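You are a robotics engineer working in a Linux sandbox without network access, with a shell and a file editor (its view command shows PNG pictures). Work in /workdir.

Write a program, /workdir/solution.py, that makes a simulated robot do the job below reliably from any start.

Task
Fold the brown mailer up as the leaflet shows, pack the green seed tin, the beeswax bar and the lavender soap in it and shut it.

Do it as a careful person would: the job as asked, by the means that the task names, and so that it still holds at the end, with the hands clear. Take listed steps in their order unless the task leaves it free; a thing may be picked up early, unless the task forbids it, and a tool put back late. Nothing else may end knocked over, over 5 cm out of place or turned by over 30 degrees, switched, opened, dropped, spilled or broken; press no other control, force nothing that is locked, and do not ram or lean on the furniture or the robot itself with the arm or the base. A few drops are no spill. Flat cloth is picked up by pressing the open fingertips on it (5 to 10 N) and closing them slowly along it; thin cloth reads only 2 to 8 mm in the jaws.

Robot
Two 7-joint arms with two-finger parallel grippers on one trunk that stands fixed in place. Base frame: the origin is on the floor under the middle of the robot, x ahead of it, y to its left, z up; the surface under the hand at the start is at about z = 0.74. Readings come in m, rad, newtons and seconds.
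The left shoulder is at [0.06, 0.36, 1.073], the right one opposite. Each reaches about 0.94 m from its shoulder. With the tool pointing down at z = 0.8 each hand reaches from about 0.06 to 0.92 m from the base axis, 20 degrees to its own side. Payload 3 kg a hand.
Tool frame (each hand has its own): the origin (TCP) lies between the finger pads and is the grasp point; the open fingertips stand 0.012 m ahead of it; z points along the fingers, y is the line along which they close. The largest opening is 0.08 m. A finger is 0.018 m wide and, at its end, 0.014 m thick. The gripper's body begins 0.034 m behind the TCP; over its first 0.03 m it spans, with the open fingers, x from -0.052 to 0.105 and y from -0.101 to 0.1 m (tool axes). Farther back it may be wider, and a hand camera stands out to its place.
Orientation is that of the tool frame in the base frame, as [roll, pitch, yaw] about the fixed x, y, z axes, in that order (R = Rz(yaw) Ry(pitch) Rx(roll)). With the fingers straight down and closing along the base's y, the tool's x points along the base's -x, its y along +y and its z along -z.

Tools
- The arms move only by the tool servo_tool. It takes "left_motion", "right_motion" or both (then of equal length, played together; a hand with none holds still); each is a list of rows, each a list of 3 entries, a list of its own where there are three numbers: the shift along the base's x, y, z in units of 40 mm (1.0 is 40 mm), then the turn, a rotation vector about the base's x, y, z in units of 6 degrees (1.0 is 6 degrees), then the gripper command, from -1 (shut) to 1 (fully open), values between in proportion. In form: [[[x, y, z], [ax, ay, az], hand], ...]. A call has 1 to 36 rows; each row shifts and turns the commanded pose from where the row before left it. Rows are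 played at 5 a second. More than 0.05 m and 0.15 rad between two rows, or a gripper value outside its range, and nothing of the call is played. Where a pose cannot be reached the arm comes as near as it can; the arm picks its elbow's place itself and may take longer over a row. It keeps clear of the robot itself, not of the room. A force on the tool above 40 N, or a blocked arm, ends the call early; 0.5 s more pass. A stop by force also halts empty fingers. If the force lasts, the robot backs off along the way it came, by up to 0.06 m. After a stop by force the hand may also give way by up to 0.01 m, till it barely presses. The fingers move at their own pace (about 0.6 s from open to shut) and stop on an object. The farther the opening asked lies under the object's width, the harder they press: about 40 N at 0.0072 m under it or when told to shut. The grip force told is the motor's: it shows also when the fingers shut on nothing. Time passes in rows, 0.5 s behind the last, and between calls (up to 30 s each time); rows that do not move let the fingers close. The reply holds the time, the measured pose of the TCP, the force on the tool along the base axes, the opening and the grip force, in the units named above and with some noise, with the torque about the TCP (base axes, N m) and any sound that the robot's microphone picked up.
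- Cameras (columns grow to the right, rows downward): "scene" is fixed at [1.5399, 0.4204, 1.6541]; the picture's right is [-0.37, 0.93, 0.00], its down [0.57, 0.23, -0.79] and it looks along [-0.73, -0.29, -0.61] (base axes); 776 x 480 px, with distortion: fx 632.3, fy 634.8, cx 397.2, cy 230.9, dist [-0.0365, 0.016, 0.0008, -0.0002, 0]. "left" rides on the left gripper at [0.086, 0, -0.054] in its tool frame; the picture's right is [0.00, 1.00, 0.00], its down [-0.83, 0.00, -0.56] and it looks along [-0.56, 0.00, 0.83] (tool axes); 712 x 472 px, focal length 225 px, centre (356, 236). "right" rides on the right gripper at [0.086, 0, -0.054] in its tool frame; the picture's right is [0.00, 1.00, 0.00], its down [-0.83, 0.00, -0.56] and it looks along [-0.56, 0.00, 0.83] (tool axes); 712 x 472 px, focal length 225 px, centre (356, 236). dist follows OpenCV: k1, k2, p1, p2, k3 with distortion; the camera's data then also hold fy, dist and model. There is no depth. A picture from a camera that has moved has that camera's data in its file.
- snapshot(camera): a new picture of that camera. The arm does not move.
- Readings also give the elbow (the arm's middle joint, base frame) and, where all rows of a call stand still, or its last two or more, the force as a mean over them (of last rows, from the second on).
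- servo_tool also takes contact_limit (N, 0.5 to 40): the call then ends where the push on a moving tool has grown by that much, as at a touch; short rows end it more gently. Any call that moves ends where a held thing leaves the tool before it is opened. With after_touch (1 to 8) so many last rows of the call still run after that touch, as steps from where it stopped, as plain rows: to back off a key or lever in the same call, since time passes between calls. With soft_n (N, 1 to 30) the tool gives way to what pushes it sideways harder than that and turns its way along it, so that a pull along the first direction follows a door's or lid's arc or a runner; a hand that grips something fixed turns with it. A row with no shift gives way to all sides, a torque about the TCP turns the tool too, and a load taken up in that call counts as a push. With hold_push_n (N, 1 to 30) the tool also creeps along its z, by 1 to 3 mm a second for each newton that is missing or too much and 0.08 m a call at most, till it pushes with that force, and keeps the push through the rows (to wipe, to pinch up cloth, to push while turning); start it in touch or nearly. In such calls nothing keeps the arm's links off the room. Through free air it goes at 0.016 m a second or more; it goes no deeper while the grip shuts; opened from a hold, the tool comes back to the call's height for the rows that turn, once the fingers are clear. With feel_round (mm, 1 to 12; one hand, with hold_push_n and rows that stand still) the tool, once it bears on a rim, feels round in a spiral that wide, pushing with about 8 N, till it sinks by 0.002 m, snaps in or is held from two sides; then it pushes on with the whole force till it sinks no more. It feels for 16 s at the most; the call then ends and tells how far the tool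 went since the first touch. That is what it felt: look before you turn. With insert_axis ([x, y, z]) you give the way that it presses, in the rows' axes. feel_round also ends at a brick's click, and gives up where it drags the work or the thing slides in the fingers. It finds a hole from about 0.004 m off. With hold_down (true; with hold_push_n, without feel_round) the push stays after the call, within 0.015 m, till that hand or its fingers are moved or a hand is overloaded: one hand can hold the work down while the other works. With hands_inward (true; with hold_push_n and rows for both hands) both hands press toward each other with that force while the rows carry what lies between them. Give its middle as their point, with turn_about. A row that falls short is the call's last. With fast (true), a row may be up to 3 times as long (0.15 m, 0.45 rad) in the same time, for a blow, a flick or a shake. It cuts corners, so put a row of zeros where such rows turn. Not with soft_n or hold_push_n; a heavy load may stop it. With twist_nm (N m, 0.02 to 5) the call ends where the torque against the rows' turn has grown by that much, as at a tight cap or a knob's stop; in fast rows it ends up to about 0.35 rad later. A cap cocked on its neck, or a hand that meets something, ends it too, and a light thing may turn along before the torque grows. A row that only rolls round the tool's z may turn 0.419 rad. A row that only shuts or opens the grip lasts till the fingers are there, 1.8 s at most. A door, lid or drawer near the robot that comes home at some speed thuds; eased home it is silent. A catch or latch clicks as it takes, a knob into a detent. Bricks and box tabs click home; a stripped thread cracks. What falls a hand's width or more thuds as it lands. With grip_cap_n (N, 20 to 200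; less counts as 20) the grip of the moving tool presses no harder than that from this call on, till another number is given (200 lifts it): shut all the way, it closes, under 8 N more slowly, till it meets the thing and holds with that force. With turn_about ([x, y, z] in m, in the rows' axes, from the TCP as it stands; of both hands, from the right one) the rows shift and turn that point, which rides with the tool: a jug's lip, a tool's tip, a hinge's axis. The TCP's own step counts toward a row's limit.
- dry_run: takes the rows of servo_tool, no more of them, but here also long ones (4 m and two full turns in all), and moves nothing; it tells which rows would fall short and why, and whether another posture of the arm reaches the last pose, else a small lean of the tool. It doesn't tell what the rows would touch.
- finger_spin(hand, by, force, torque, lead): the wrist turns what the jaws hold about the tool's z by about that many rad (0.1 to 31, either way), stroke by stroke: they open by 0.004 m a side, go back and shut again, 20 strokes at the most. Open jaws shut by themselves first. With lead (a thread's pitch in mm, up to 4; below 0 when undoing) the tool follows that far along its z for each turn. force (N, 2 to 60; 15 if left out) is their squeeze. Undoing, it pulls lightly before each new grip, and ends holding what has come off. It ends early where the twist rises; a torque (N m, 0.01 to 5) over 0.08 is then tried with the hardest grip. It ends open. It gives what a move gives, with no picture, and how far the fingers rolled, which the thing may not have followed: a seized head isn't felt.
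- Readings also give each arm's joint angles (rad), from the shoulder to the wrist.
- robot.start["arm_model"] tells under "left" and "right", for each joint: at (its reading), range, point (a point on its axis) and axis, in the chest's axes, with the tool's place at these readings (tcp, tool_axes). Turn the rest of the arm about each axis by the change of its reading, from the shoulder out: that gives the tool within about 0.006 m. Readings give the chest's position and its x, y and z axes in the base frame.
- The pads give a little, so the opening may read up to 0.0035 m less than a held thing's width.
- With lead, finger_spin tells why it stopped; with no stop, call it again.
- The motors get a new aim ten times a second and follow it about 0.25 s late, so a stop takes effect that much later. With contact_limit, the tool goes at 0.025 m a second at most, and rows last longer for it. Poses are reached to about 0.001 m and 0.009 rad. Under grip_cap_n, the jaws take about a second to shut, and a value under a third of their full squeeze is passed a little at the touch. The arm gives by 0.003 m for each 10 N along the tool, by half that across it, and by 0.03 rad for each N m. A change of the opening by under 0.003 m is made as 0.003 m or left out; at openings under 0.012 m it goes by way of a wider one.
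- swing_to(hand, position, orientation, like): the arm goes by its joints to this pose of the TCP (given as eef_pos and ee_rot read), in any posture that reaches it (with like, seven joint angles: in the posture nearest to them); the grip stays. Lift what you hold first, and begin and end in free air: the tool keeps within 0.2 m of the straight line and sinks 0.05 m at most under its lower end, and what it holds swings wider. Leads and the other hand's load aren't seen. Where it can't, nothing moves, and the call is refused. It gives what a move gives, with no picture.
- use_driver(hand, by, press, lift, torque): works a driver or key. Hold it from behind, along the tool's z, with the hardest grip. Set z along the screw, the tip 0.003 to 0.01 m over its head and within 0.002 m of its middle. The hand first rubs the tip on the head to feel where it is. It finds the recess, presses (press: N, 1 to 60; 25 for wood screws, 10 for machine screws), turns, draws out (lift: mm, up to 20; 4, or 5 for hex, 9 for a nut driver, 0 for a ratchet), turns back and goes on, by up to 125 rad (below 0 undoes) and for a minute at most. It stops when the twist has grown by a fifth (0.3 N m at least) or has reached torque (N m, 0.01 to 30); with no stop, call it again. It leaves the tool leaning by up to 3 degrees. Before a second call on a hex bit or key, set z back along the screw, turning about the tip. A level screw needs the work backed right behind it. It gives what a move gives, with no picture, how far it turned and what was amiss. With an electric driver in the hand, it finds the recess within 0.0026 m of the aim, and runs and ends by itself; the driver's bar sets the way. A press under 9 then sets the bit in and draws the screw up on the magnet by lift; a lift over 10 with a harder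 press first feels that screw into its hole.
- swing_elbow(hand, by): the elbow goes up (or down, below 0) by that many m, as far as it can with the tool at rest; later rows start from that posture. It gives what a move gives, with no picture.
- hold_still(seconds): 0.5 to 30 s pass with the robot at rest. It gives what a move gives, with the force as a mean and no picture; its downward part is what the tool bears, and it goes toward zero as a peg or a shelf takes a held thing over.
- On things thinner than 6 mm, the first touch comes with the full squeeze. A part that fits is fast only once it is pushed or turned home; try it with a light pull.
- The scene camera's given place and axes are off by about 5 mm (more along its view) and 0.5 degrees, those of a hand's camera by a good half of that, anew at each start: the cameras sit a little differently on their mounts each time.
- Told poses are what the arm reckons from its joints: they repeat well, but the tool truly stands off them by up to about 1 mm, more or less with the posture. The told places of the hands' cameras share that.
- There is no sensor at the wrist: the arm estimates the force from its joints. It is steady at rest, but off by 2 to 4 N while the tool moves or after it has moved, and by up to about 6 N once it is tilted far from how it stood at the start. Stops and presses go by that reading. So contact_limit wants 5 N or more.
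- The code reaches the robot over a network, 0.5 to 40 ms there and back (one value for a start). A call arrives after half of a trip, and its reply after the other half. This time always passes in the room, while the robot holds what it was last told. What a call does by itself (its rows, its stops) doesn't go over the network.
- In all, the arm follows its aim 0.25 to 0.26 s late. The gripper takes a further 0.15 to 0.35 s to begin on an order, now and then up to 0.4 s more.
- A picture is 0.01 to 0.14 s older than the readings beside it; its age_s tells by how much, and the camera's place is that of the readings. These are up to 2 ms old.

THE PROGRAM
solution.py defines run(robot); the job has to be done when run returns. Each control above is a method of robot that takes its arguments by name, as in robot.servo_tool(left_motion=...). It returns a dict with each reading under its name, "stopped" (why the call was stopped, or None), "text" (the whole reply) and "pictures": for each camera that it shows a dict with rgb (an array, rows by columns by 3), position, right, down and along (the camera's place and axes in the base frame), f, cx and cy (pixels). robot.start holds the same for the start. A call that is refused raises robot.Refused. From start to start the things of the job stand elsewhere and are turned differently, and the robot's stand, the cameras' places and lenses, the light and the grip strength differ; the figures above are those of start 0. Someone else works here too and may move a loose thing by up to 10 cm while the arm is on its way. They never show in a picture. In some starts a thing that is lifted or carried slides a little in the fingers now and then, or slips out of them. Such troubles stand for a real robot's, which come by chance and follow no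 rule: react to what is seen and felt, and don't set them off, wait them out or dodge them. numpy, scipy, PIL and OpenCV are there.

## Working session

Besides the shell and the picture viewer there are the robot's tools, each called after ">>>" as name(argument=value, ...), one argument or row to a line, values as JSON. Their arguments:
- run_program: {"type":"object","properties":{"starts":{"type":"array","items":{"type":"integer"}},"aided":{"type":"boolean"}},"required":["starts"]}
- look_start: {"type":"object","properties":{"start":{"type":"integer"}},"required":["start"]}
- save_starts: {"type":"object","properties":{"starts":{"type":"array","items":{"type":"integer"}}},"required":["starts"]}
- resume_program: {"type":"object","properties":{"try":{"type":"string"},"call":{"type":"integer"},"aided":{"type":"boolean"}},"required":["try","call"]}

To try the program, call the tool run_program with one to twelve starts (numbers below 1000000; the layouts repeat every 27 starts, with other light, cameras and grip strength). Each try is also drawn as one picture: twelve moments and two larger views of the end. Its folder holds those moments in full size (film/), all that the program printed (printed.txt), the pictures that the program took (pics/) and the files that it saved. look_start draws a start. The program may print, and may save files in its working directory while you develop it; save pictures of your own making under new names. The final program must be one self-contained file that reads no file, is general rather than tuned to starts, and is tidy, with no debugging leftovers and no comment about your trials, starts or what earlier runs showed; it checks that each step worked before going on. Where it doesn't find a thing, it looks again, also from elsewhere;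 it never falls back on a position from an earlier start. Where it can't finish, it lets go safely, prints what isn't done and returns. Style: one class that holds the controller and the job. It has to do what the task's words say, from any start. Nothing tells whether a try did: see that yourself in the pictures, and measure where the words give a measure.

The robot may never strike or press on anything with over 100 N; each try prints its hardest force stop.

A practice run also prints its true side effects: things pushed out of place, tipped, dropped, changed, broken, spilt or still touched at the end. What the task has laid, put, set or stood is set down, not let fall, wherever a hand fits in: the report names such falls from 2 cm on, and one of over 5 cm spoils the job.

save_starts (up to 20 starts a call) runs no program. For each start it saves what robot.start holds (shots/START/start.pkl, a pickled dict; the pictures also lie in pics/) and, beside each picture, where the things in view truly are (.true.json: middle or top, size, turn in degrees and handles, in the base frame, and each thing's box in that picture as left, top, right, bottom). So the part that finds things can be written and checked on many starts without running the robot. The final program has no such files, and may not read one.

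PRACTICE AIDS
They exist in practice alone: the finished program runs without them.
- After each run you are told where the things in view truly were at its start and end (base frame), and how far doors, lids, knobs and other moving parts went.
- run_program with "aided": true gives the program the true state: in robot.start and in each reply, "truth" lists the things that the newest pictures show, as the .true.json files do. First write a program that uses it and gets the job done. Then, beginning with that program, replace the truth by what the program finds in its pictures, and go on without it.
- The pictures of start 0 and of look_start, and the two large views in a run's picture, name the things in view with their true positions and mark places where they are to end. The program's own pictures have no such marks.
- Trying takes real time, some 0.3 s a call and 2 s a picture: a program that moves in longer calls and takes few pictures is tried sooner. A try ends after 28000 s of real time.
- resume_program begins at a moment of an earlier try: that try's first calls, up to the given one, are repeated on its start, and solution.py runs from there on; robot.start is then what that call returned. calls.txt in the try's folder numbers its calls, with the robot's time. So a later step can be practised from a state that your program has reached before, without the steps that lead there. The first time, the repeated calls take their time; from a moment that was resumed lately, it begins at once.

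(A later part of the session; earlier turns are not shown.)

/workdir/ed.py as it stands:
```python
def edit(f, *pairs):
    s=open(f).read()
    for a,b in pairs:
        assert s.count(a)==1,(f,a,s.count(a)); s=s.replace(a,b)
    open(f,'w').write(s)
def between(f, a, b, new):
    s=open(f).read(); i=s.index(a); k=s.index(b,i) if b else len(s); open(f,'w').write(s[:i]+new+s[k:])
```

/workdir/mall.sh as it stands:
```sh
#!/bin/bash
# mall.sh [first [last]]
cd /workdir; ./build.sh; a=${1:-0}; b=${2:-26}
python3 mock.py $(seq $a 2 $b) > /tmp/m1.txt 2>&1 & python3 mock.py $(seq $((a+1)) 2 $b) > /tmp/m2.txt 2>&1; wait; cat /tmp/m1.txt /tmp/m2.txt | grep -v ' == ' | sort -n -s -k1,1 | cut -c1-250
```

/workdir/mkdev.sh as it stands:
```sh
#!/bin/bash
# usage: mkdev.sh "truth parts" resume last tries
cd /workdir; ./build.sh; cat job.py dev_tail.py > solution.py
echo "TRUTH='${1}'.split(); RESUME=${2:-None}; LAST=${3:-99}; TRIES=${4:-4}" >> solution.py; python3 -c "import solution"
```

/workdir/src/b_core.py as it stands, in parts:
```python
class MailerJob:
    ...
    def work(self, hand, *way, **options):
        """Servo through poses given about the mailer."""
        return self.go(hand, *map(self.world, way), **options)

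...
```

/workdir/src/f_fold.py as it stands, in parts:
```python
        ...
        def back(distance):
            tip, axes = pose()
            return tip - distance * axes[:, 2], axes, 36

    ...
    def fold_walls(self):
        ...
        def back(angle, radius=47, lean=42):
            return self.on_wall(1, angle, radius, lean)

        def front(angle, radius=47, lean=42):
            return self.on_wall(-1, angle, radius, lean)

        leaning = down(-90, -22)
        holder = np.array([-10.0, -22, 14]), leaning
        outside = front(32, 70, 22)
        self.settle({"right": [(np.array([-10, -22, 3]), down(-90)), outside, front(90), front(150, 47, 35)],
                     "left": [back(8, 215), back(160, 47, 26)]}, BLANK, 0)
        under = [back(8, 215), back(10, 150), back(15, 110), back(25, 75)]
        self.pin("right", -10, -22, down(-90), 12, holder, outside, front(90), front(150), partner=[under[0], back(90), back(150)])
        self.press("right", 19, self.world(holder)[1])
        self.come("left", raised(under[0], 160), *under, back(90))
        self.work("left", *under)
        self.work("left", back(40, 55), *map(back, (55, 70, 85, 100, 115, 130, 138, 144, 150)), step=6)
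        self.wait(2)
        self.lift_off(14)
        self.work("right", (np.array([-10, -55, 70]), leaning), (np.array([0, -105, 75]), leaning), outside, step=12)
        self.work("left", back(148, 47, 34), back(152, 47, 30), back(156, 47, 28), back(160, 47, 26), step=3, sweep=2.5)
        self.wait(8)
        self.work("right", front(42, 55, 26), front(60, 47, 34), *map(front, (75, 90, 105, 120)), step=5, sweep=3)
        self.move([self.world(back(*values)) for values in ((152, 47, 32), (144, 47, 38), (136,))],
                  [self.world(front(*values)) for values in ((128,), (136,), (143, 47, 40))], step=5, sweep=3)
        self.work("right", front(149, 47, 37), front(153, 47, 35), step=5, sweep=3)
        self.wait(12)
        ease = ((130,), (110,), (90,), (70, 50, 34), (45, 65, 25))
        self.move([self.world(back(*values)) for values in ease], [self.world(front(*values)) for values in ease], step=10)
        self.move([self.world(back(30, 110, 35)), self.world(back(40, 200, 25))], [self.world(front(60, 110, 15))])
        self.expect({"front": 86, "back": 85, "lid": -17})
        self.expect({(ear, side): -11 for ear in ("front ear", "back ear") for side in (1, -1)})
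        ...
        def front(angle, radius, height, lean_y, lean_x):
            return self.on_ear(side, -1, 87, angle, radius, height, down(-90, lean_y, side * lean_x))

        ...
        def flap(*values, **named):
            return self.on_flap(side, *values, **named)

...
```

```bash
cd /workdir && cat > /tmp/e2.py <<'E'
from ed import edit
edit("src/f_fold.py",
 ('''outside = front(32, 70, 22)''','''outside = front(27, 70, 20)'''),
 ('''        self.work("right", front(42, 55, 26), front(60, 47, 34), *map(front, (75, 90, 105, 120)), step=5, sweep=3)
''','''        # Leaning late keeps the edges of the gripper, which push the lid aside, off the crease of the tuck flap.
        rising = (36, 54, 20), (48, 50, 20), (60, 47, 20), (75, 47, 21), (90, 47, 26), (105, 47, 34), (120,)
        self.work("right", *[front(*values) for values in rising], step=5, sweep=3)
'''),
 ('''outside, front(90), front(150, 47, 35)],''','''outside, front(90, 47, 26), front(150, 47, 35)],'''),
 ('''12, holder, outside, front(90), front(150), partner=[under[0], back(90), back(150)])''',
  '''12, holder, outside, front(90, 47, 26), front(150),
                 partner=[under[0], back(90), back(150)])'''))
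E
PYTHONPATH=.:$PYTHONPATH python3 /tmp/e2.py && ./mkdev.sh "" None 5 6 && (timeout 570 ./mall.sh 0 26 2>&1 | grep -v "== calls" | cut -c1-170 | tail -30)
```

```text
 0 standing both walls up [564. -12.   0.] c22 1s limb=13[Lbulge-Rbulge fold_walls:1539]
 1 standing both walls up [558. -28.   0.] c22 1s limb=12[Lbulge-Rbulge fold_walls:1539]
 3 standing both walls up [553. -21.  -0.] c22 1s limb=13[Lbulge-Rbulge fold_walls:1539]
 4 standing both walls up [660.  19.  -0.] c31 1s room=3[fold_walls:1545]
 6 locking a side wall    [613.  95. -90.] c39 0s limb=16[Lbulge-Rbulge roll_side:1643]
 9 locking a side wall    [601.  71. -90.] c49 0s limb=18[Lbulge-Rbulge roll_side:1643]
14 standing both walls up [559. -29.   0.] c22 1s limb=12[Lbulge-Rbulge fold_walls:1539]
17 standing both walls up [561.  -6.   0.] c22 0s limb=14[Lbulge-Rbulge fold_walls:1539]
20 locking a side wall    [613.  97. -90.] c39 0s limb=17[Lbulge-Rbulge roll_side:1643]
22 standing both walls up [572. -25.   0.] c22 1s limb=13[Lbulge-Rbulge fold_walls:1539]
23 shutting the lid       [560. -28.  -0.] c41 1s limb=14[Lbulge-Rbulge shut:1748]
24 standing both walls up [553.   1.   0.] c22 1s limb=15[Lbulge-Rbulge fold_walls:1539]
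```

>>> run_program(
  starts=[68,61,46,41,64,67],
  aided=true,
)

```text
start 68: the program ran to its end; ended at 455 s after 308 calls; force stops 0; side effects: none; picture: runs/078_start68/film.png
truly, at the start (base frame, m): brown mailer middle [0.621, -0.043, 0.742], turned 172.0 degrees; green seed tin middle [0.871, 0.072, 0.748], turned 52.0 degrees; brown mailer inside top [0.621, -0.047, 0.743], turned 172.0 degrees; beeswax bar middle [0.893, -0.077, 0.748], turned 81.0 degrees; lavender soap middle [0.347, -0.061, 0.749], turned -107.0 degrees; mailer leaflet middle [0.632, -0.403, 0.873], turned 174.0 degrees; brown mailer tuck flap middle [0.587, -0.275, 0.742], turned to -0.0 degrees (shut 90.0, open 0.0); brown mailer right front ear middle [0.522, 0.052, 0.742], turned to -0.0 degrees (shut 90.0, open 0.0); brown mailer lid middle [0.598, -0.201, 0.742], turned to 0.0 degrees (shut 90.0, open 0.0); brown mailer right lid wing middle [0.496, -0.186, 0.742], turned to 0.0 degrees (shut 90.0, open 0.0); brown mailer left lid wing middle [0.7, -0.216, 0.742], turned to 0.0 degrees (shut 90.0, open 0.0); brown mailer front wall middle [0.633, 0.037, 0.742], turned to 0.0 degrees (shut 90.0, open 0.0); brown mailer right wall top middle [0.468, -0.02, 0.741], turned to 0.0 degrees (shut 90.0, open 0.0); brown mailer right outer wall middle [0.5, -0.025, 0.742], turned to -0.0 degrees (shut 90.0, open 0.0); brown mailer right inner wall middle [0.437, -0.016, 0.741], turned to 0.0 degrees (shut 90.0, open 0.0); brown mailer back wall middle [0.61, -0.123, 0.741], turned to 0.0 degrees (shut 90.0, open 0.0)
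truly, at the end (base frame, m): brown mailer middle [0.575, -0.02, 0.741], turned 4.0 degrees; green seed tin middle [0.309, 0.114, 0.748], turned 109.0 degrees; brown mailer inside top [0.574, -0.016, 0.743], turned 4.0 degrees; beeswax bar middle [0.344, -0.177, 0.748], turned 79.0 degrees; lavender soap middle [0.287, -0.071, 0.749], turned -107.0 degrees; brown mailer tuck flap middle [0.567, 0.085, 0.914], turned to -0.9 degrees (shut 90.0, open 0.0); brown mailer lid middle [0.569, 0.054, 0.845], turned to -20.7 degrees (shut 90.0, open 0.0); brown mailer left lid wing middle [0.466, 0.047, 0.845], turned to 0.4 degrees (shut 90.0, open 0.0); brown mailer right lid wing middle [0.672, 0.062, 0.845], turned to 0.1 degrees (shut 90.0, open 0.0); mailer leaflet middle [0.632, -0.403, 0.873], turned 174.0 degrees; brown mailer left front ear middle [0.467, -0.085, 0.769], turned to -8.2 degrees (shut 90.0, open 0.0); brown mailer back wall middle [0.571, 0.033, 0.771], turned to 86.9 degrees (shut 90.0, open 0.0); brown mailer left back ear middle [0.459, 0.032, 0.769], turned to -19.1 degrees (shut 90.0, open 0.0); brown mailer front wall middle [0.579, -0.073, 0.77], turned to 86.5 degrees (shut 90.0, open 0.0); brown mailer right back ear middle [0.681, 0.048, 0.769], turned to -19.1 degrees (shut 90.0, open 0.0); brown mailer right front ear middle [0.691, -0.068, 0.769], turned to -8.2 degrees (shut 90.0, open 0.0)
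truly, parts that move: brown mailer tuck flap turns from 90 (shut) to 0 (open) degrees: -0 at the start, -1 to -0 on the way, -0.9 at the end; brown mailer right front ear turns from 90 (shut) to 0 (open) degrees: -0 at the start, -20.2 to 0.3 on the way, -8.2 at the end; brown mailer lid turns from 90 (shut) to 0 (open) degrees: 0 at the start, -46.8 to 1 on the way, -20.7 at the end; brown mailer right lid wing turns from 90 (shut) to 0 (open) degrees: 0 at the start, 0 to 0.1 on the way, 0.1 at the end; brown mailer left lid wing turns from 90 (shut) to 0 (open) degrees: 0 at the start, 0 to 0.4 on the way, 0.4 at the end; brown mailer front wall turns from 90 (shut) to 0 (open) degrees: 0 at the start, -0.1 to 145.3 on the way, 86.5 at the end; brown mailer right wall top turns from 90 (shut) to 0 (open) degrees: 0 at the start, 0 to 0 on the way, -0 at the end; brown mailer right outer wall turns from 90 (shut) to 0 (open) degrees: -0 at the start, -0 to 0.4 on the way, 0 at the end
making room: stopped in row 7 (left hand): the held thing left the tool; the commanded pose is now the measured one
making room: stopped in row 7 (right hand): the held thing left the tool; the commanded pose is now the measured one
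Not done: folding the ears in, folding the ears in, locking a side wall, locking a side wall, folding a wing, folding a wing, folding the tuck flap, packing the green seed tin, packing the beeswax bar, packing the lavender soap, shutting the lid

start 61: the program ran to its end; ended at 466 s after 293 calls; force stops 2, the hardest at 40 N; side effects: none; picture: runs/078_start61/film.png
truly, at the start (base frame, m): brown mailer middle [0.551, 0.178, 0.741], turned -148.0 degrees; green seed tin middle [0.932, 0.212, 0.748], turned -115.0 degrees; brown mailer inside top [0.553, 0.174, 0.743], turned -148.0 degrees; beeswax bar middle [0.81, -0.023, 0.748], turned -38.0 degrees; lavender soap middle [0.354, 0.256, 0.749], turned -130.0 degrees; mailer leaflet middle [0.539, -0.217, 0.873], turned 179.0 degrees; brown mailer front wall middle [0.508, 0.245, 0.741], turned to 0.0 degrees (shut 90.0, open 0.0); brown mailer right front ear middle [0.414, 0.184, 0.741], turned to -0.0 degrees (shut 90.0, open 0.0); brown mailer right lid wing middle [0.55, -0.013, 0.741], turned to 0.0 degrees (shut 90.0, open 0.0); brown mailer right back ear middle [0.499, 0.05, 0.741], turned to 0.0 degrees (shut 90.0, open 0.0); brown mailer left front ear middle [0.604, 0.305, 0.741], turned to -0.0 degrees (shut 90.0, open 0.0); brown mailer right outer wall middle [0.448, 0.112, 0.741], turned to -0.0 degrees (shut 90.0, open 0.0); brown mailer right inner wall middle [0.394, 0.078, 0.741], turned to -0.0 degrees (shut 90.0, open 0.0); brown mailer right wall top middle [0.421, 0.094, 0.741], turned to -0.0 degrees (shut 90.0, open 0.0); brown mailer left outer wall middle [0.655, 0.243, 0.741], turned to -0.0 degrees (shut 90.0, open 0.0); brown mailer lid middle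 [0.637, 0.043, 0.741], turned to -0.0 degrees (shut 90.0, open 0.0)
truly, at the end (base frame, m): brown mailer middle [0.564, 0.132, 0.741], turned 4.0 degrees; green seed tin middle [0.276, 0.027, 0.748], turned -73.0 degrees; brown mailer inside top [0.563, 0.136, 0.743], turned 4.0 degrees; beeswax bar middle [0.289, 0.112, 0.748], turned -37.0 degrees; lavender soap middle [0.359, -0.008, 0.749], turned -131.0 degrees; brown mailer tuck flap middle [0.556, 0.233, 0.915], turned to -1.3 degrees (shut 90.0, open 0.0); brown mailer lid middle [0.558, 0.204, 0.846], turned to -20.2 degrees (shut 90.0, open 0.0); brown mailer left lid wing middle [0.456, 0.197, 0.846], turned to 0.4 degrees (shut 90.0, open 0.0); mailer leaflet middle [0.539, -0.217, 0.873], turned 179.0 degrees; brown mailer right lid wing middle [0.661, 0.212, 0.846], turned to 0.1 degrees (shut 90.0, open 0.0); brown mailer left front ear middle [0.456, 0.067, 0.769], turned to -8.0 degrees (shut 90.0, open 0.0); brown mailer back wall middle [0.56, 0.184, 0.771], turned to 88.0 degrees (shut 90.0, open 0.0); brown mailer left back ear middle [0.449, 0.185, 0.769], turned to -22.5 degrees (shut 90.0, open 0.0); brown mailer front wall middle [0.568, 0.079, 0.77], turned to 86.4 degrees (shut 90.0, open 0.0); brown mailer right back ear middle [0.67, 0.201, 0.769], turned to -22.5 degrees (shut 90.0, open 0.0); brown mailer right front ear middle [0.68, 0.084, 0.769], turned to -8.0 degrees (shut 90.0, open 0.0)
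truly, parts that move: brown mailer front wall turns from 90 (shut) to 0 (open) degrees: 0 at the start, 0 to 145.1 on the way, 86.4 at the end; brown mailer right front ear turns from 90 (shut) to 0 (open) degrees: -0 at the start, -19.8 to -0 on the way, -8 at the end; brown mailer right lid wing turns from 90 (shut) to 0 (open) degrees: 0 at the start, 0 to 0.1 on the way, 0.1 at the end; brown mailer right back ear turns from 90 (shut) to 0 (open) degrees: 0 at the start, -43.2 to 0 on the way, -22.5 at the end; brown mailer left front ear turns from 90 (shut) to 0 (open) degrees: -0 at the start, -19.8 to 0.5 on the way, -8 at the end; brown mailer right outer wall turns from 90 (shut) to 0 (open) degrees: -0 at the start, -0 to 0.3 on the way, 0 at the end; brown mailer right inner wall turns from 90 (shut) to 0 (open) degrees: -0 at the start, -0 to -0 on the way, -0 at the end; brown mailer right wall top turns from 90 (shut) to 0 (open) degrees: -0 at the start, -0 to -0 on the way, -0 at the end
Not done: folding the ears in, folding the ears in, locking a side wall, locking a side wall, folding a wing, folding a wing, folding the tuck flap, packing the green seed tin, packing the beeswax bar, packing the lavender soap, shutting the lid

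start 46: the program ran to its end; ended at 474 s after 305 calls; force stops 0; side effects: none; picture: runs/078_start46/film.png
truly, at the start (base frame, m): brown mailer middle [0.56, 0.09, 0.741], turned -171.0 degrees; green seed tin middle [0.852, -0.109, 0.748], turned -169.0 degrees; brown mailer inside top [0.561, 0.086, 0.743], turned -171.0 degrees; beeswax bar middle [0.875, -0.016, 0.748], turned 159.0 degrees; lavender soap middle [0.286, 0.109, 0.749], turned -126.0 degrees; mailer leaflet middle [0.698, -0.326, 0.873], turned -179.0 degrees; brown mailer front wall middle [0.547, 0.169, 0.741], turned to 0.0 degrees (shut 90.0, open 0.0); brown mailer tuck flap middle [0.598, -0.142, 0.741], turned to -0.0 degrees (shut 90.0, open 0.0); brown mailer left front ear middle [0.659, 0.186, 0.741], turned to -0.0 degrees (shut 90.0, open 0.0); brown mailer right front ear middle [0.437, 0.15, 0.741], turned to -0.0 degrees (shut 90.0, open 0.0); brown mailer lid middle [0.586, -0.068, 0.741], turned to -0.0 degrees (shut 90.0, open 0.0); brown mailer right lid wing middle [0.484, -0.085, 0.741], turned to 0.0 degrees (shut 90.0, open 0.0); brown mailer left outer wall middle [0.681, 0.109, 0.741], turned to -0.0 degrees (shut 90.0, open 0.0); brown mailer right outer wall middle [0.439, 0.07, 0.741], turned to -0.0 degrees (shut 90.0, open 0.0); brown mailer left lid wing middle [0.688, -0.052, 0.741], turned to 0.0 degrees (shut 90.0, open 0.0); brown mailer left wall top middle [0.713, 0.114, 0.741], turned to -0.0 degrees (shut 90.0, open 0.0)
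truly, at the end (base frame, m): brown mailer middle [0.553, 0.119, 0.741], turned 1.0 degrees; green seed tin middle [0.393, -0.093, 0.748], turned -166.0 degrees; brown mailer inside top [0.553, 0.123, 0.743], turned 1.0 degrees; beeswax bar middle [0.303, 0.019, 0.748], turned 134.0 degrees; lavender soap middle [0.286, 0.109, 0.749], turned -126.0 degrees; brown mailer tuck flap middle [0.552, 0.22, 0.915], turned to -1.2 degrees (shut 90.0, open 0.0); brown mailer left lid wing middle [0.449, 0.19, 0.846], turned to 0.4 degrees (shut 90.0, open 0.0); brown mailer lid middle [0.552, 0.191, 0.846], turned to -21.1 degrees (shut 90.0, open 0.0); brown mailer right lid wing middle [0.655, 0.192, 0.846], turned to 0.1 degrees (shut 90.0, open 0.0); brown mailer left back ear middle [0.442, 0.179, 0.769], turned to -24.4 degrees (shut 90.0, open 0.0); brown mailer back wall middle [0.552, 0.171, 0.771], turned to 88.4 degrees (shut 90.0, open 0.0); brown mailer left front ear middle [0.441, 0.061, 0.769], turned to -7.0 degrees (shut 90.0, open 0.0); brown mailer front wall middle [0.554, 0.065, 0.77], turned to 86.1 degrees (shut 90.0, open 0.0); brown mailer right back ear middle [0.663, 0.181, 0.769], turned to -24.4 degrees (shut 90.0, open 0.0); brown mailer right front ear middle [0.666, 0.064, 0.769], turned to -7.0 degrees (shut 90.0, open 0.0); brown mailer left outer wall middle [0.43, 0.117, 0.742], turned to 0.0 degrees (shut 90.0, open 0.0)
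truly, parts that move: brown mailer front wall turns from 90 (shut) to 0 (open) degrees: 0 at the start, 0 to 144.6 on the way, 86.1 at the end; brown mailer tuck flap turns from 90 (shut) to 0 (open) degrees: -0 at the start, -1.2 to 0.2 on the way, -1.2 at the end; brown mailer left front ear turns from 90 (shut) to 0 (open) degrees: -0 at the start, -18.4 to 0.4 on the way, -7 at the end; brown mailer right front ear turns from 90 (shut) to 0 (open) degrees: -0 at the start, -18.4 to -0 on the way, -7 at the end; brown mailer lid turns from 90 (shut) to 0 (open) degrees: -0 at the start, -46 to 1.1 on the way, -21.1 at the end; brown mailer right lid wing turns from 90 (shut) to 0 (open) degrees: 0 at the start, 0 to 0.1 on the way, 0.1 at the end; brown mailer left outer wall turns from 90 (shut) to 0 (open) degrees: -0 at the start, -1 to 0.9 on the way, 0 at the end; brown mailer right outer wall turns from 90 (shut) to 0 (open) degrees: -0 at the start, -0 to 1.4 on the way, 0 at the end
making room: the beeswax bar slipped out of the jaws
making room: the beeswax bar slipped out of the jaws
creasing the back wall: stopped in row 11 (right hand): the held thing left the tool; the commanded pose is now the measured one
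Not done: folding the ears in, folding the ears in, locking a side wall, locking a side wall, folding a wing, folding a wing, folding the tuck flap, packing the green seed tin, packing the beeswax bar, packing the lavender soap, shutting the lid

start 41: the program ran to its end; ended at 439 s after 283 calls; force stops 2, the hardest at 40 N; side effects: none; picture: runs/078_start41/film.png
truly, at the start (base frame, m): brown mailer middle [0.621, -0.043, 0.742], turned 172.0 degrees; green seed tin middle [0.871, 0.072, 0.748], turned 52.0 degrees; brown mailer inside top [0.621, -0.047, 0.743], turned 172.0 degrees; beeswax bar middle [0.893, -0.077, 0.748], turned 81.0 degrees; lavender soap middle [0.347, -0.061, 0.749], turned -107.0 degrees; mailer leaflet middle [0.632, -0.403, 0.873], turned 174.0 degrees; brown mailer tuck flap middle [0.587, -0.275, 0.742], turned to -0.0 degrees (shut 90.0, open 0.0); brown mailer lid middle [0.598, -0.201, 0.742], turned to 0.0 degrees (shut 90.0, open 0.0); brown mailer right lid wing middle [0.496, -0.186, 0.742], turned to 0.0 degrees (shut 90.0, open 0.0); brown mailer left lid wing middle [0.7, -0.216, 0.742], turned to 0.0 degrees (shut 90.0, open 0.0); brown mailer back wall middle [0.61, -0.123, 0.741], turned to 0.0 degrees (shut 90.0, open 0.0); brown mailer right back ear middle [0.499, -0.105, 0.741], turned to 0.0 degrees (shut 90.0, open 0.0); brown mailer left back ear middle [0.721, -0.137, 0.741], turned to 0.0 degrees (shut 90.0, open 0.0); brown mailer right front ear middle [0.522, 0.052, 0.742], turned to -0.0 degrees (shut 90.0, open 0.0); brown mailer front wall middle [0.633, 0.037, 0.742], turned to 0.0 degrees (shut 90.0, open 0.0); brown mailer right outer wall middle [0.5, -0.025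, 0.742], turned to -0.0 degrees (shut 90.0, open 0.0)
truly, at the end (base frame, m): brown mailer middle [0.555, -0.012, 0.741], turned 5.0 degrees; green seed tin middle [0.344, -0.234, 0.748], turned 111.0 degrees; brown mailer inside top [0.554, -0.009, 0.743], turned 5.0 degrees; beeswax bar middle [0.285, -0.043, 0.748], turned 91.0 degrees; lavender soap middle [0.307, -0.131, 0.749], turned -107.0 degrees; brown mailer tuck flap middle [0.546, 0.094, 0.912], turned to -0.9 degrees (shut 90.0, open 0.0); brown mailer lid middle [0.548, 0.062, 0.845], turned to -24.1 degrees (shut 90.0, open 0.0); brown mailer left lid wing middle [0.446, 0.053, 0.845], turned to 0.4 degrees (shut 90.0, open 0.0); brown mailer right lid wing middle [0.651, 0.071, 0.845], turned to 0.3 degrees (shut 90.0, open 0.0); mailer leaflet middle [0.632, -0.403, 0.873], turned 174.0 degrees; brown mailer left front ear middle [0.448, -0.079, 0.769], turned to -10.8 degrees (shut 90.0, open 0.0); brown mailer back wall middle [0.55, 0.04, 0.771], turned to 88.6 degrees (shut 90.0, open 0.0); brown mailer left back ear middle [0.44, 0.04, 0.769], turned to -26.0 degrees (shut 90.0, open 0.0); brown mailer front wall middle [0.559, -0.065, 0.77], turned to 87.5 degrees (shut 90.0, open 0.0); brown mailer right back ear middle [0.659, 0.059, 0.769], turned to -26.0 degrees (shut 90.0, open 0.0); brown mailer right front ear middle [0.671, -0.06, 0.769], turned to -10.8 degrees (shut 90.0, open 0.0)
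truly, parts that move: brown mailer tuck flap turns from 90 (shut) to 0 (open) degrees: -0 at the start, -0.9 to -0 on the way, -0.9 at the end; brown mailer lid turns from 90 (shut) to 0 (open) degrees: 0 at the start, -51.3 to 1 on the way, -24.1 at the end; brown mailer right lid wing turns from 90 (shut) to 0 (open) degrees: 0 at the start, 0 to 0.3 on the way, 0.3 at the end; brown mailer left lid wing turns from 90 (shut) to 0 (open) degrees: 0 at the start, 0 to 0.4 on the way, 0.4 at the end; brown mailer back wall turns from 90 (shut) to 0 (open) degrees: 0 at the start, 0 to 153.5 on the way, 88.6 at the end; brown mailer right back ear turns from 90 (shut) to 0 (open) degrees: 0 at the start, -48.8 to 0.1 on the way, -26 at the end; brown mailer left back ear turns from 90 (shut) to 0 (open) degrees: 0 at the start, -48.8 to 0.6 on the way, -26 at the end; brown mailer right front ear turns from 90 (shut) to 0 (open) degrees: -0 at the start, -24.5 to 0.2 on the way, -10.8 at the end
Not done: folding the ears in, folding the ears in, locking a side wall, locking a side wall, folding a wing, folding a wing, folding the tuck flap, packing the green seed tin, packing the beeswax bar, packing the lavender soap, shutting the lid

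start 64: the program ran to its end; ended at 444 s after 281 calls; force stops 1, the hardest at 40 N; side effects: none; picture: runs/078_start64/film.png
truly, at the start (base frame, m): brown mailer middle [0.545, 0.191, 0.741], turned 180.0 degrees; green seed tin middle [0.851, 0.013, 0.748], turned 18.0 degrees; brown mailer inside top [0.545, 0.187, 0.743], turned 180.0 degrees; beeswax bar middle [0.904, 0.13, 0.748], turned 138.0 degrees; lavender soap middle [0.284, 0.092, 0.749], turned 176.0 degrees; brown mailer right lid wing middle [0.442, 0.032, 0.741], turned to 0.0 degrees (shut 90.0, open 0.0); mailer leaflet middle [0.582, -0.213, 0.873], turned -179.0 degrees; brown mailer tuck flap middle [0.545, -0.043, 0.741], turned to -0.0 degrees (shut 90.0, open 0.0); brown mailer lid middle [0.545, 0.032, 0.741], turned to -0.0 degrees (shut 90.0, open 0.0); brown mailer right back ear middle [0.433, 0.112, 0.741], turned to 0.0 degrees (shut 90.0, open 0.0); brown mailer front wall middle [0.545, 0.271, 0.741], turned to 0.0 degrees (shut 90.0, open 0.0); brown mailer right front ear middle [0.433, 0.27, 0.741], turned to -0.0 degrees (shut 90.0, open 0.0); brown mailer back wall middle [0.545, 0.111, 0.741], turned to -0.0 degrees (shut 90.0, open 0.0); brown mailer right outer wall middle [0.423, 0.191, 0.741], turned to -0.0 degrees (shut 90.0, open 0.0); brown mailer right wall top middle [0.39, 0.191, 0.741], turned to -0.0 degrees (shut 90.0, open 0.0); brown mailer right inner wall middle [0.359, 0.191, 0.741], turned to -0.0 degrees (shut 90.0, open 0.0)
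truly, at the end (base frame, m): brown mailer middle [0.547, 0.125, 0.741], turned 5.0 degrees; green seed tin middle [0.364, 0.006, 0.748], turned -54.0 degrees; brown mailer inside top [0.546, 0.129, 0.743], turned 5.0 degrees; beeswax bar middle [0.272, 0.002, 0.748], turned 151.0 degrees; lavender soap middle [0.284, 0.092, 0.749], turned 176.0 degrees; brown mailer tuck flap middle [0.537, 0.23, 0.914], turned to -1.0 degrees (shut 90.0, open 0.0); brown mailer lid middle [0.54, 0.199, 0.845], turned to -21.6 degrees (shut 90.0, open 0.0); brown mailer left lid wing middle [0.437, 0.189, 0.845], turned to 0.4 degrees (shut 90.0, open 0.0); mailer leaflet middle [0.582, -0.213, 0.873], turned -179.0 degrees; brown mailer right lid wing middle [0.642, 0.209, 0.845], turned to 0.0 degrees (shut 90.0, open 0.0); brown mailer left front ear middle [0.44, 0.058, 0.769], turned to -7.7 degrees (shut 90.0, open 0.0); brown mailer back wall middle [0.542, 0.177, 0.771], turned to 87.5 degrees (shut 90.0, open 0.0); brown mailer left back ear middle [0.431, 0.175, 0.769], turned to -21.5 degrees (shut 90.0, open 0.0); brown mailer front wall middle [0.552, 0.072, 0.77], turned to 86.3 degrees (shut 90.0, open 0.0); brown mailer right back ear middle [0.651, 0.196, 0.769], turned to -21.5 degrees (shut 90.0, open 0.0); brown mailer right front ear middle [0.664, 0.079, 0.769], turned to -7.7 degrees (shut 90.0, open 0.0)
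truly, parts that move: brown mailer right lid wing turns from 90 (shut) to 0 (open) degrees: 0 at the start, -1.2 to 0 on the way, 0 at the end; brown mailer tuck flap turns from 90 (shut) to 0 (open) degrees: -0 at the start, -1 to -0 on the way, -1 at the end; brown mailer lid turns from 90 (shut) to 0 (open) degrees: -0 at the start, -47.1 to 1.1 on the way, -21.6 at the end; brown mailer right back ear turns from 90 (shut) to 0 (open) degrees: 0 at the start, -41.5 to 0 on the way, -21.5 at the end; brown mailer front wall turns from 90 (shut) to 0 (open) degrees: 0 at the start, 0 to 145 on the way, 86.3 at the end; brown mailer right front ear turns from 90 (shut) to 0 (open) degrees: -0 at the start, -19.5 to -0 on the way, -7.7 at the end; brown mailer back wall turns from 90 (shut) to 0 (open) degrees: -0 at the start, -0 to 151.4 on the way, 87.5 at the end; brown mailer right outer wall turns from 90 (shut) to 0 (open) degrees: -0 at the start, -0 to 0.3 on the way, 0 at the end
Not done: folding the ears in, folding the ears in, locking a side wall, locking a side wall, folding a wing, folding a wing, folding the tuck flap, packing the green seed tin, packing the beeswax bar, packing the lavender soap, shutting the lid

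start 67: the program ran to its end; ended at 413 s after 252 calls; force stops 1, the hardest at 40 N; side effects: none; picture: runs/078_start67/film.png
truly, at the start (base frame, m): brown mailer middle [0.588, 0.027, 0.741], turned -146.0 degrees; green seed tin middle [0.818, 0.054, 0.748], turned -135.0 degrees; brown mailer inside top [0.59, 0.023, 0.743], turned -146.0 degrees; beeswax bar middle [0.87, -0.088, 0.748], turned -5.0 degrees; lavender soap middle [0.343, 0.036, 0.749], turned -20.0 degrees; brown mailer front wall middle [0.544, 0.093, 0.741], turned to 0.0 degrees (shut 90.0, open 0.0); mailer leaflet middle [0.641, -0.344, 0.873], turned -175.0 degrees; brown mailer left front ear middle [0.638, 0.155, 0.741], turned to -0.0 degrees (shut 90.0, open 0.0); brown mailer right back ear middle [0.539, -0.102, 0.741], turned to 0.0 degrees (shut 90.0, open 0.0); brown mailer right lid wing middle [0.591, -0.164, 0.741], turned to 0.0 degrees (shut 90.0, open 0.0); brown mailer right front ear middle [0.451, 0.03, 0.741], turned to -0.0 degrees (shut 90.0, open 0.0); brown mailer right inner wall middle [0.433, -0.077, 0.741], turned to -0.0 degrees (shut 90.0, open 0.0); brown mailer right wall top middle [0.459, -0.059, 0.741], turned to -0.0 degrees (shut 90.0, open 0.0); brown mailer right outer wall middle [0.486, -0.042, 0.741], turned to -0.0 degrees (shut 90.0, open 0.0); brown mailer left outer wall middle [0.69, 0.095, 0.741], turned to -0.0 degrees (shut 90.0, open 0.0); brown mailer left wall top middle [0.717, 0.113, 0.741], turned to -0.0 degrees (shut 90.0, open 0.0)
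truly, at the end (base frame, m): brown mailer middle [0.554, 0.049, 0.741], turned 4.0 degrees; green seed tin middle [0.286, 0.054, 0.748], turned 153.0 degrees; brown mailer inside top [0.554, 0.053, 0.743], turned 4.0 degrees; beeswax bar middle [0.32, -0.078, 0.748], turned -5.0 degrees; lavender soap middle [0.385, -0.15, 0.749], turned -20.0 degrees; brown mailer tuck flap middle [0.548, 0.152, 0.914], turned to -1.2 degrees (shut 90.0, open 0.0); brown mailer lid middle [0.55, 0.122, 0.845], turned to -21.2 degrees (shut 90.0, open 0.0); brown mailer left lid wing middle [0.447, 0.115, 0.846], turned to 0.3 degrees (shut 90.0, open 0.0); brown mailer right lid wing middle [0.653, 0.129, 0.846], turned to 0.0 degrees (shut 90.0, open 0.0); brown mailer left front ear middle [0.446, -0.014, 0.769], turned to -7.8 degrees (shut 90.0, open 0.0); brown mailer left back ear middle [0.44, 0.103, 0.769], turned to -23.3 degrees (shut 90.0, open 0.0); brown mailer back wall middle [0.551, 0.101, 0.771], turned to 88.2 degrees (shut 90.0, open 0.0); mailer leaflet middle [0.641, -0.344, 0.873], turned -175.0 degrees; brown mailer front wall middle [0.558, -0.004, 0.77], turned to 86.3 degrees (shut 90.0, open 0.0); brown mailer right back ear middle [0.661, 0.117, 0.769], turned to -23.3 degrees (shut 90.0, open 0.0); brown mailer right front ear middle [0.67, 0.0, 0.769], turned to -7.8 degrees (shut 90.0, open 0.0)
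truly, parts that move: brown mailer front wall turns from 90 (shut) to 0 (open) degrees: 0 at the start, 0 to 145 on the way, 86.3 at the end; brown mailer left front ear turns from 90 (shut) to 0 (open) degrees: -0 at the start, -19.4 to 0.3 on the way, -7.8 at the end; brown mailer right back ear turns from 90 (shut) to 0 (open) degrees: 0 at the start, -44.5 to 0.1 on the way, -23.3 at the end; brown mailer right lid wing turns from 90 (shut) to 0 (open) degrees: 0 at the start, 0 to 0 on the way, 0 at the end; brown mailer right front ear turns from 90 (shut) to 0 (open) degrees: -0 at the start, -19.4 to -0 on the way, -7.8 at the end; brown mailer right inner wall turns from 90 (shut) to 0 (open) degrees: -0 at the start, -0 to -0 on the way, -0 at the end; brown mailer right wall top turns from 90 (shut) to 0 (open) degrees: -0 at the start, -0 to -0 on the way, -0 at the end; brown mailer right outer wall turns from 90 (shut) to 0 (open) degrees: -0 at the start, -0 to 0.3 on the way, 0 at the end
Not done: folding the ears in, folding the ears in, locking a side wall, locking a side wall, folding a wing, folding a wing, folding the tuck flap, packing the green seed tin, packing the beeswax bar, packing the lavender soap, shutting the lid
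```

```bash
cd /workdir && ls && cat src/g_main.py && wc -l src/*.py
```

```text
__pycache__
arm.py
bak
build.sh
card.py
dbg.py
dbg2.py
dev_tail.py
ed.py
exp_all.py
exp_close.py
exp_close2.py
exp_ears.py
exp_pack.py
exp_side2.py
exp_sides.py
exp_tuck.py
exp_walls.py
exp_wings.py
geo.py
job.py
last.sh
lg.sh
lib.py
mall.sh
mkdev.sh
mkexp.sh
mock.py
off.py
ov.py
pics
q.py
rect.py
rp.py
runs
sh.py
shots
sm.sh
solution.py
src
start0
t.py
t0.py
t1.py
t2.py
t3.py
t4.py
t5.py
t6.py
t7.py
t8.py
tab.py
tab2.py
x1.py
x2.py
    def survey(self):
        """Find the blank, the leaflet and the goods, and calibrate the cameras on the blank."""
        self.move(*[[raised(self.aim[hand], max(0, 330 - self.aim[hand][0][2]))] for hand in HANDS], step=40)
        views = self.snap("scene", *HANDS)
        for apart in (0, 260, 380):
            if apart:
                views += self.look_from(480, 0, apart, 135)
            if self.find_blank(views):
                break
        else:
            raise RuntimeError("the blank is not to be seen")
        x, y, _ = self.world((PIVOT, np.eye(3)))[0]
        views += self.look_from(max(x - 190, 380), y, 190, 135) + self.look_from(min(x + 50, 660), y, 190, 45)
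        self.calibrate(views)
        covered = self.map_table(views)
        self.goods = {name: self.seek_good(name, views) for name in GOODS}
        self.map_clutter(covered)
        self.plan_work()

    def recover(self, creases):
        """After a mishap, put down what is held, get both hands clear and look afresh."""
        if self.reply["stopped"]:
            self.aim = {hand: self.pose(hand) for hand in HANDS}
        self.pressing = None
        self.move(*[[self.pose(hand)] for hand in HANDS], step=4)
        self.wait(1)
        low = sorted((hand for hand in HANDS if self.aim[hand][0][2] < 200), key=lambda hand: -self.aim[hand][0][2])
        for hand in low:
                if self.held and self.opening(hand) > 25 and self.gap[hand] == 0:
                    self.set_down(hand)
                else:
                    self.let_go(hand, max(self.gap[hand], self.opening(hand) + 16 * (self.opening(hand) > 1)), 80)
        if self.siding is None:
            return
        for hand in low:
            self.rise(hand, 130)
        self.review(*creases)
        if self.held:
            self.goods[self.held], self.held = self.seek_good(self.held, self.snap("scene", *HANDS)), None

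    @staticmethod
    def tried(name, action):
        try:
            action()
        except Exception as trouble:
            print(f"{name}: {trouble}")
            return False
        return True

    def attempt(self, name, work, done, creases):
        """Do a step until it is seen to be done; whatever goes wrong, get clear before the next try."""
        for _ in range(6):
            if not any(self.tried(name, action) for action in [work] + [partial(self.recover, creases)] * 4):
                return False
            if done():
                return True
        return False

    def run(self):
        steps = list(self.steps())
        for index, step in enumerate(steps):
            if not self.attempt(*step):
                print("Not done: " + ", ".join(name for name, *_ in steps[index:]))
                return
        print("The mailer is folded, packed and shut.")


def run(robot):
    MailerJob(robot).run()
   152 src/a_head.py
   409 src/b_core.py
   232 src/c_see.py
   175 src/d_track.py
   213 src/e_goods.py
   621 src/f_fold.py
    70 src/g_main.py
  1872 total
```

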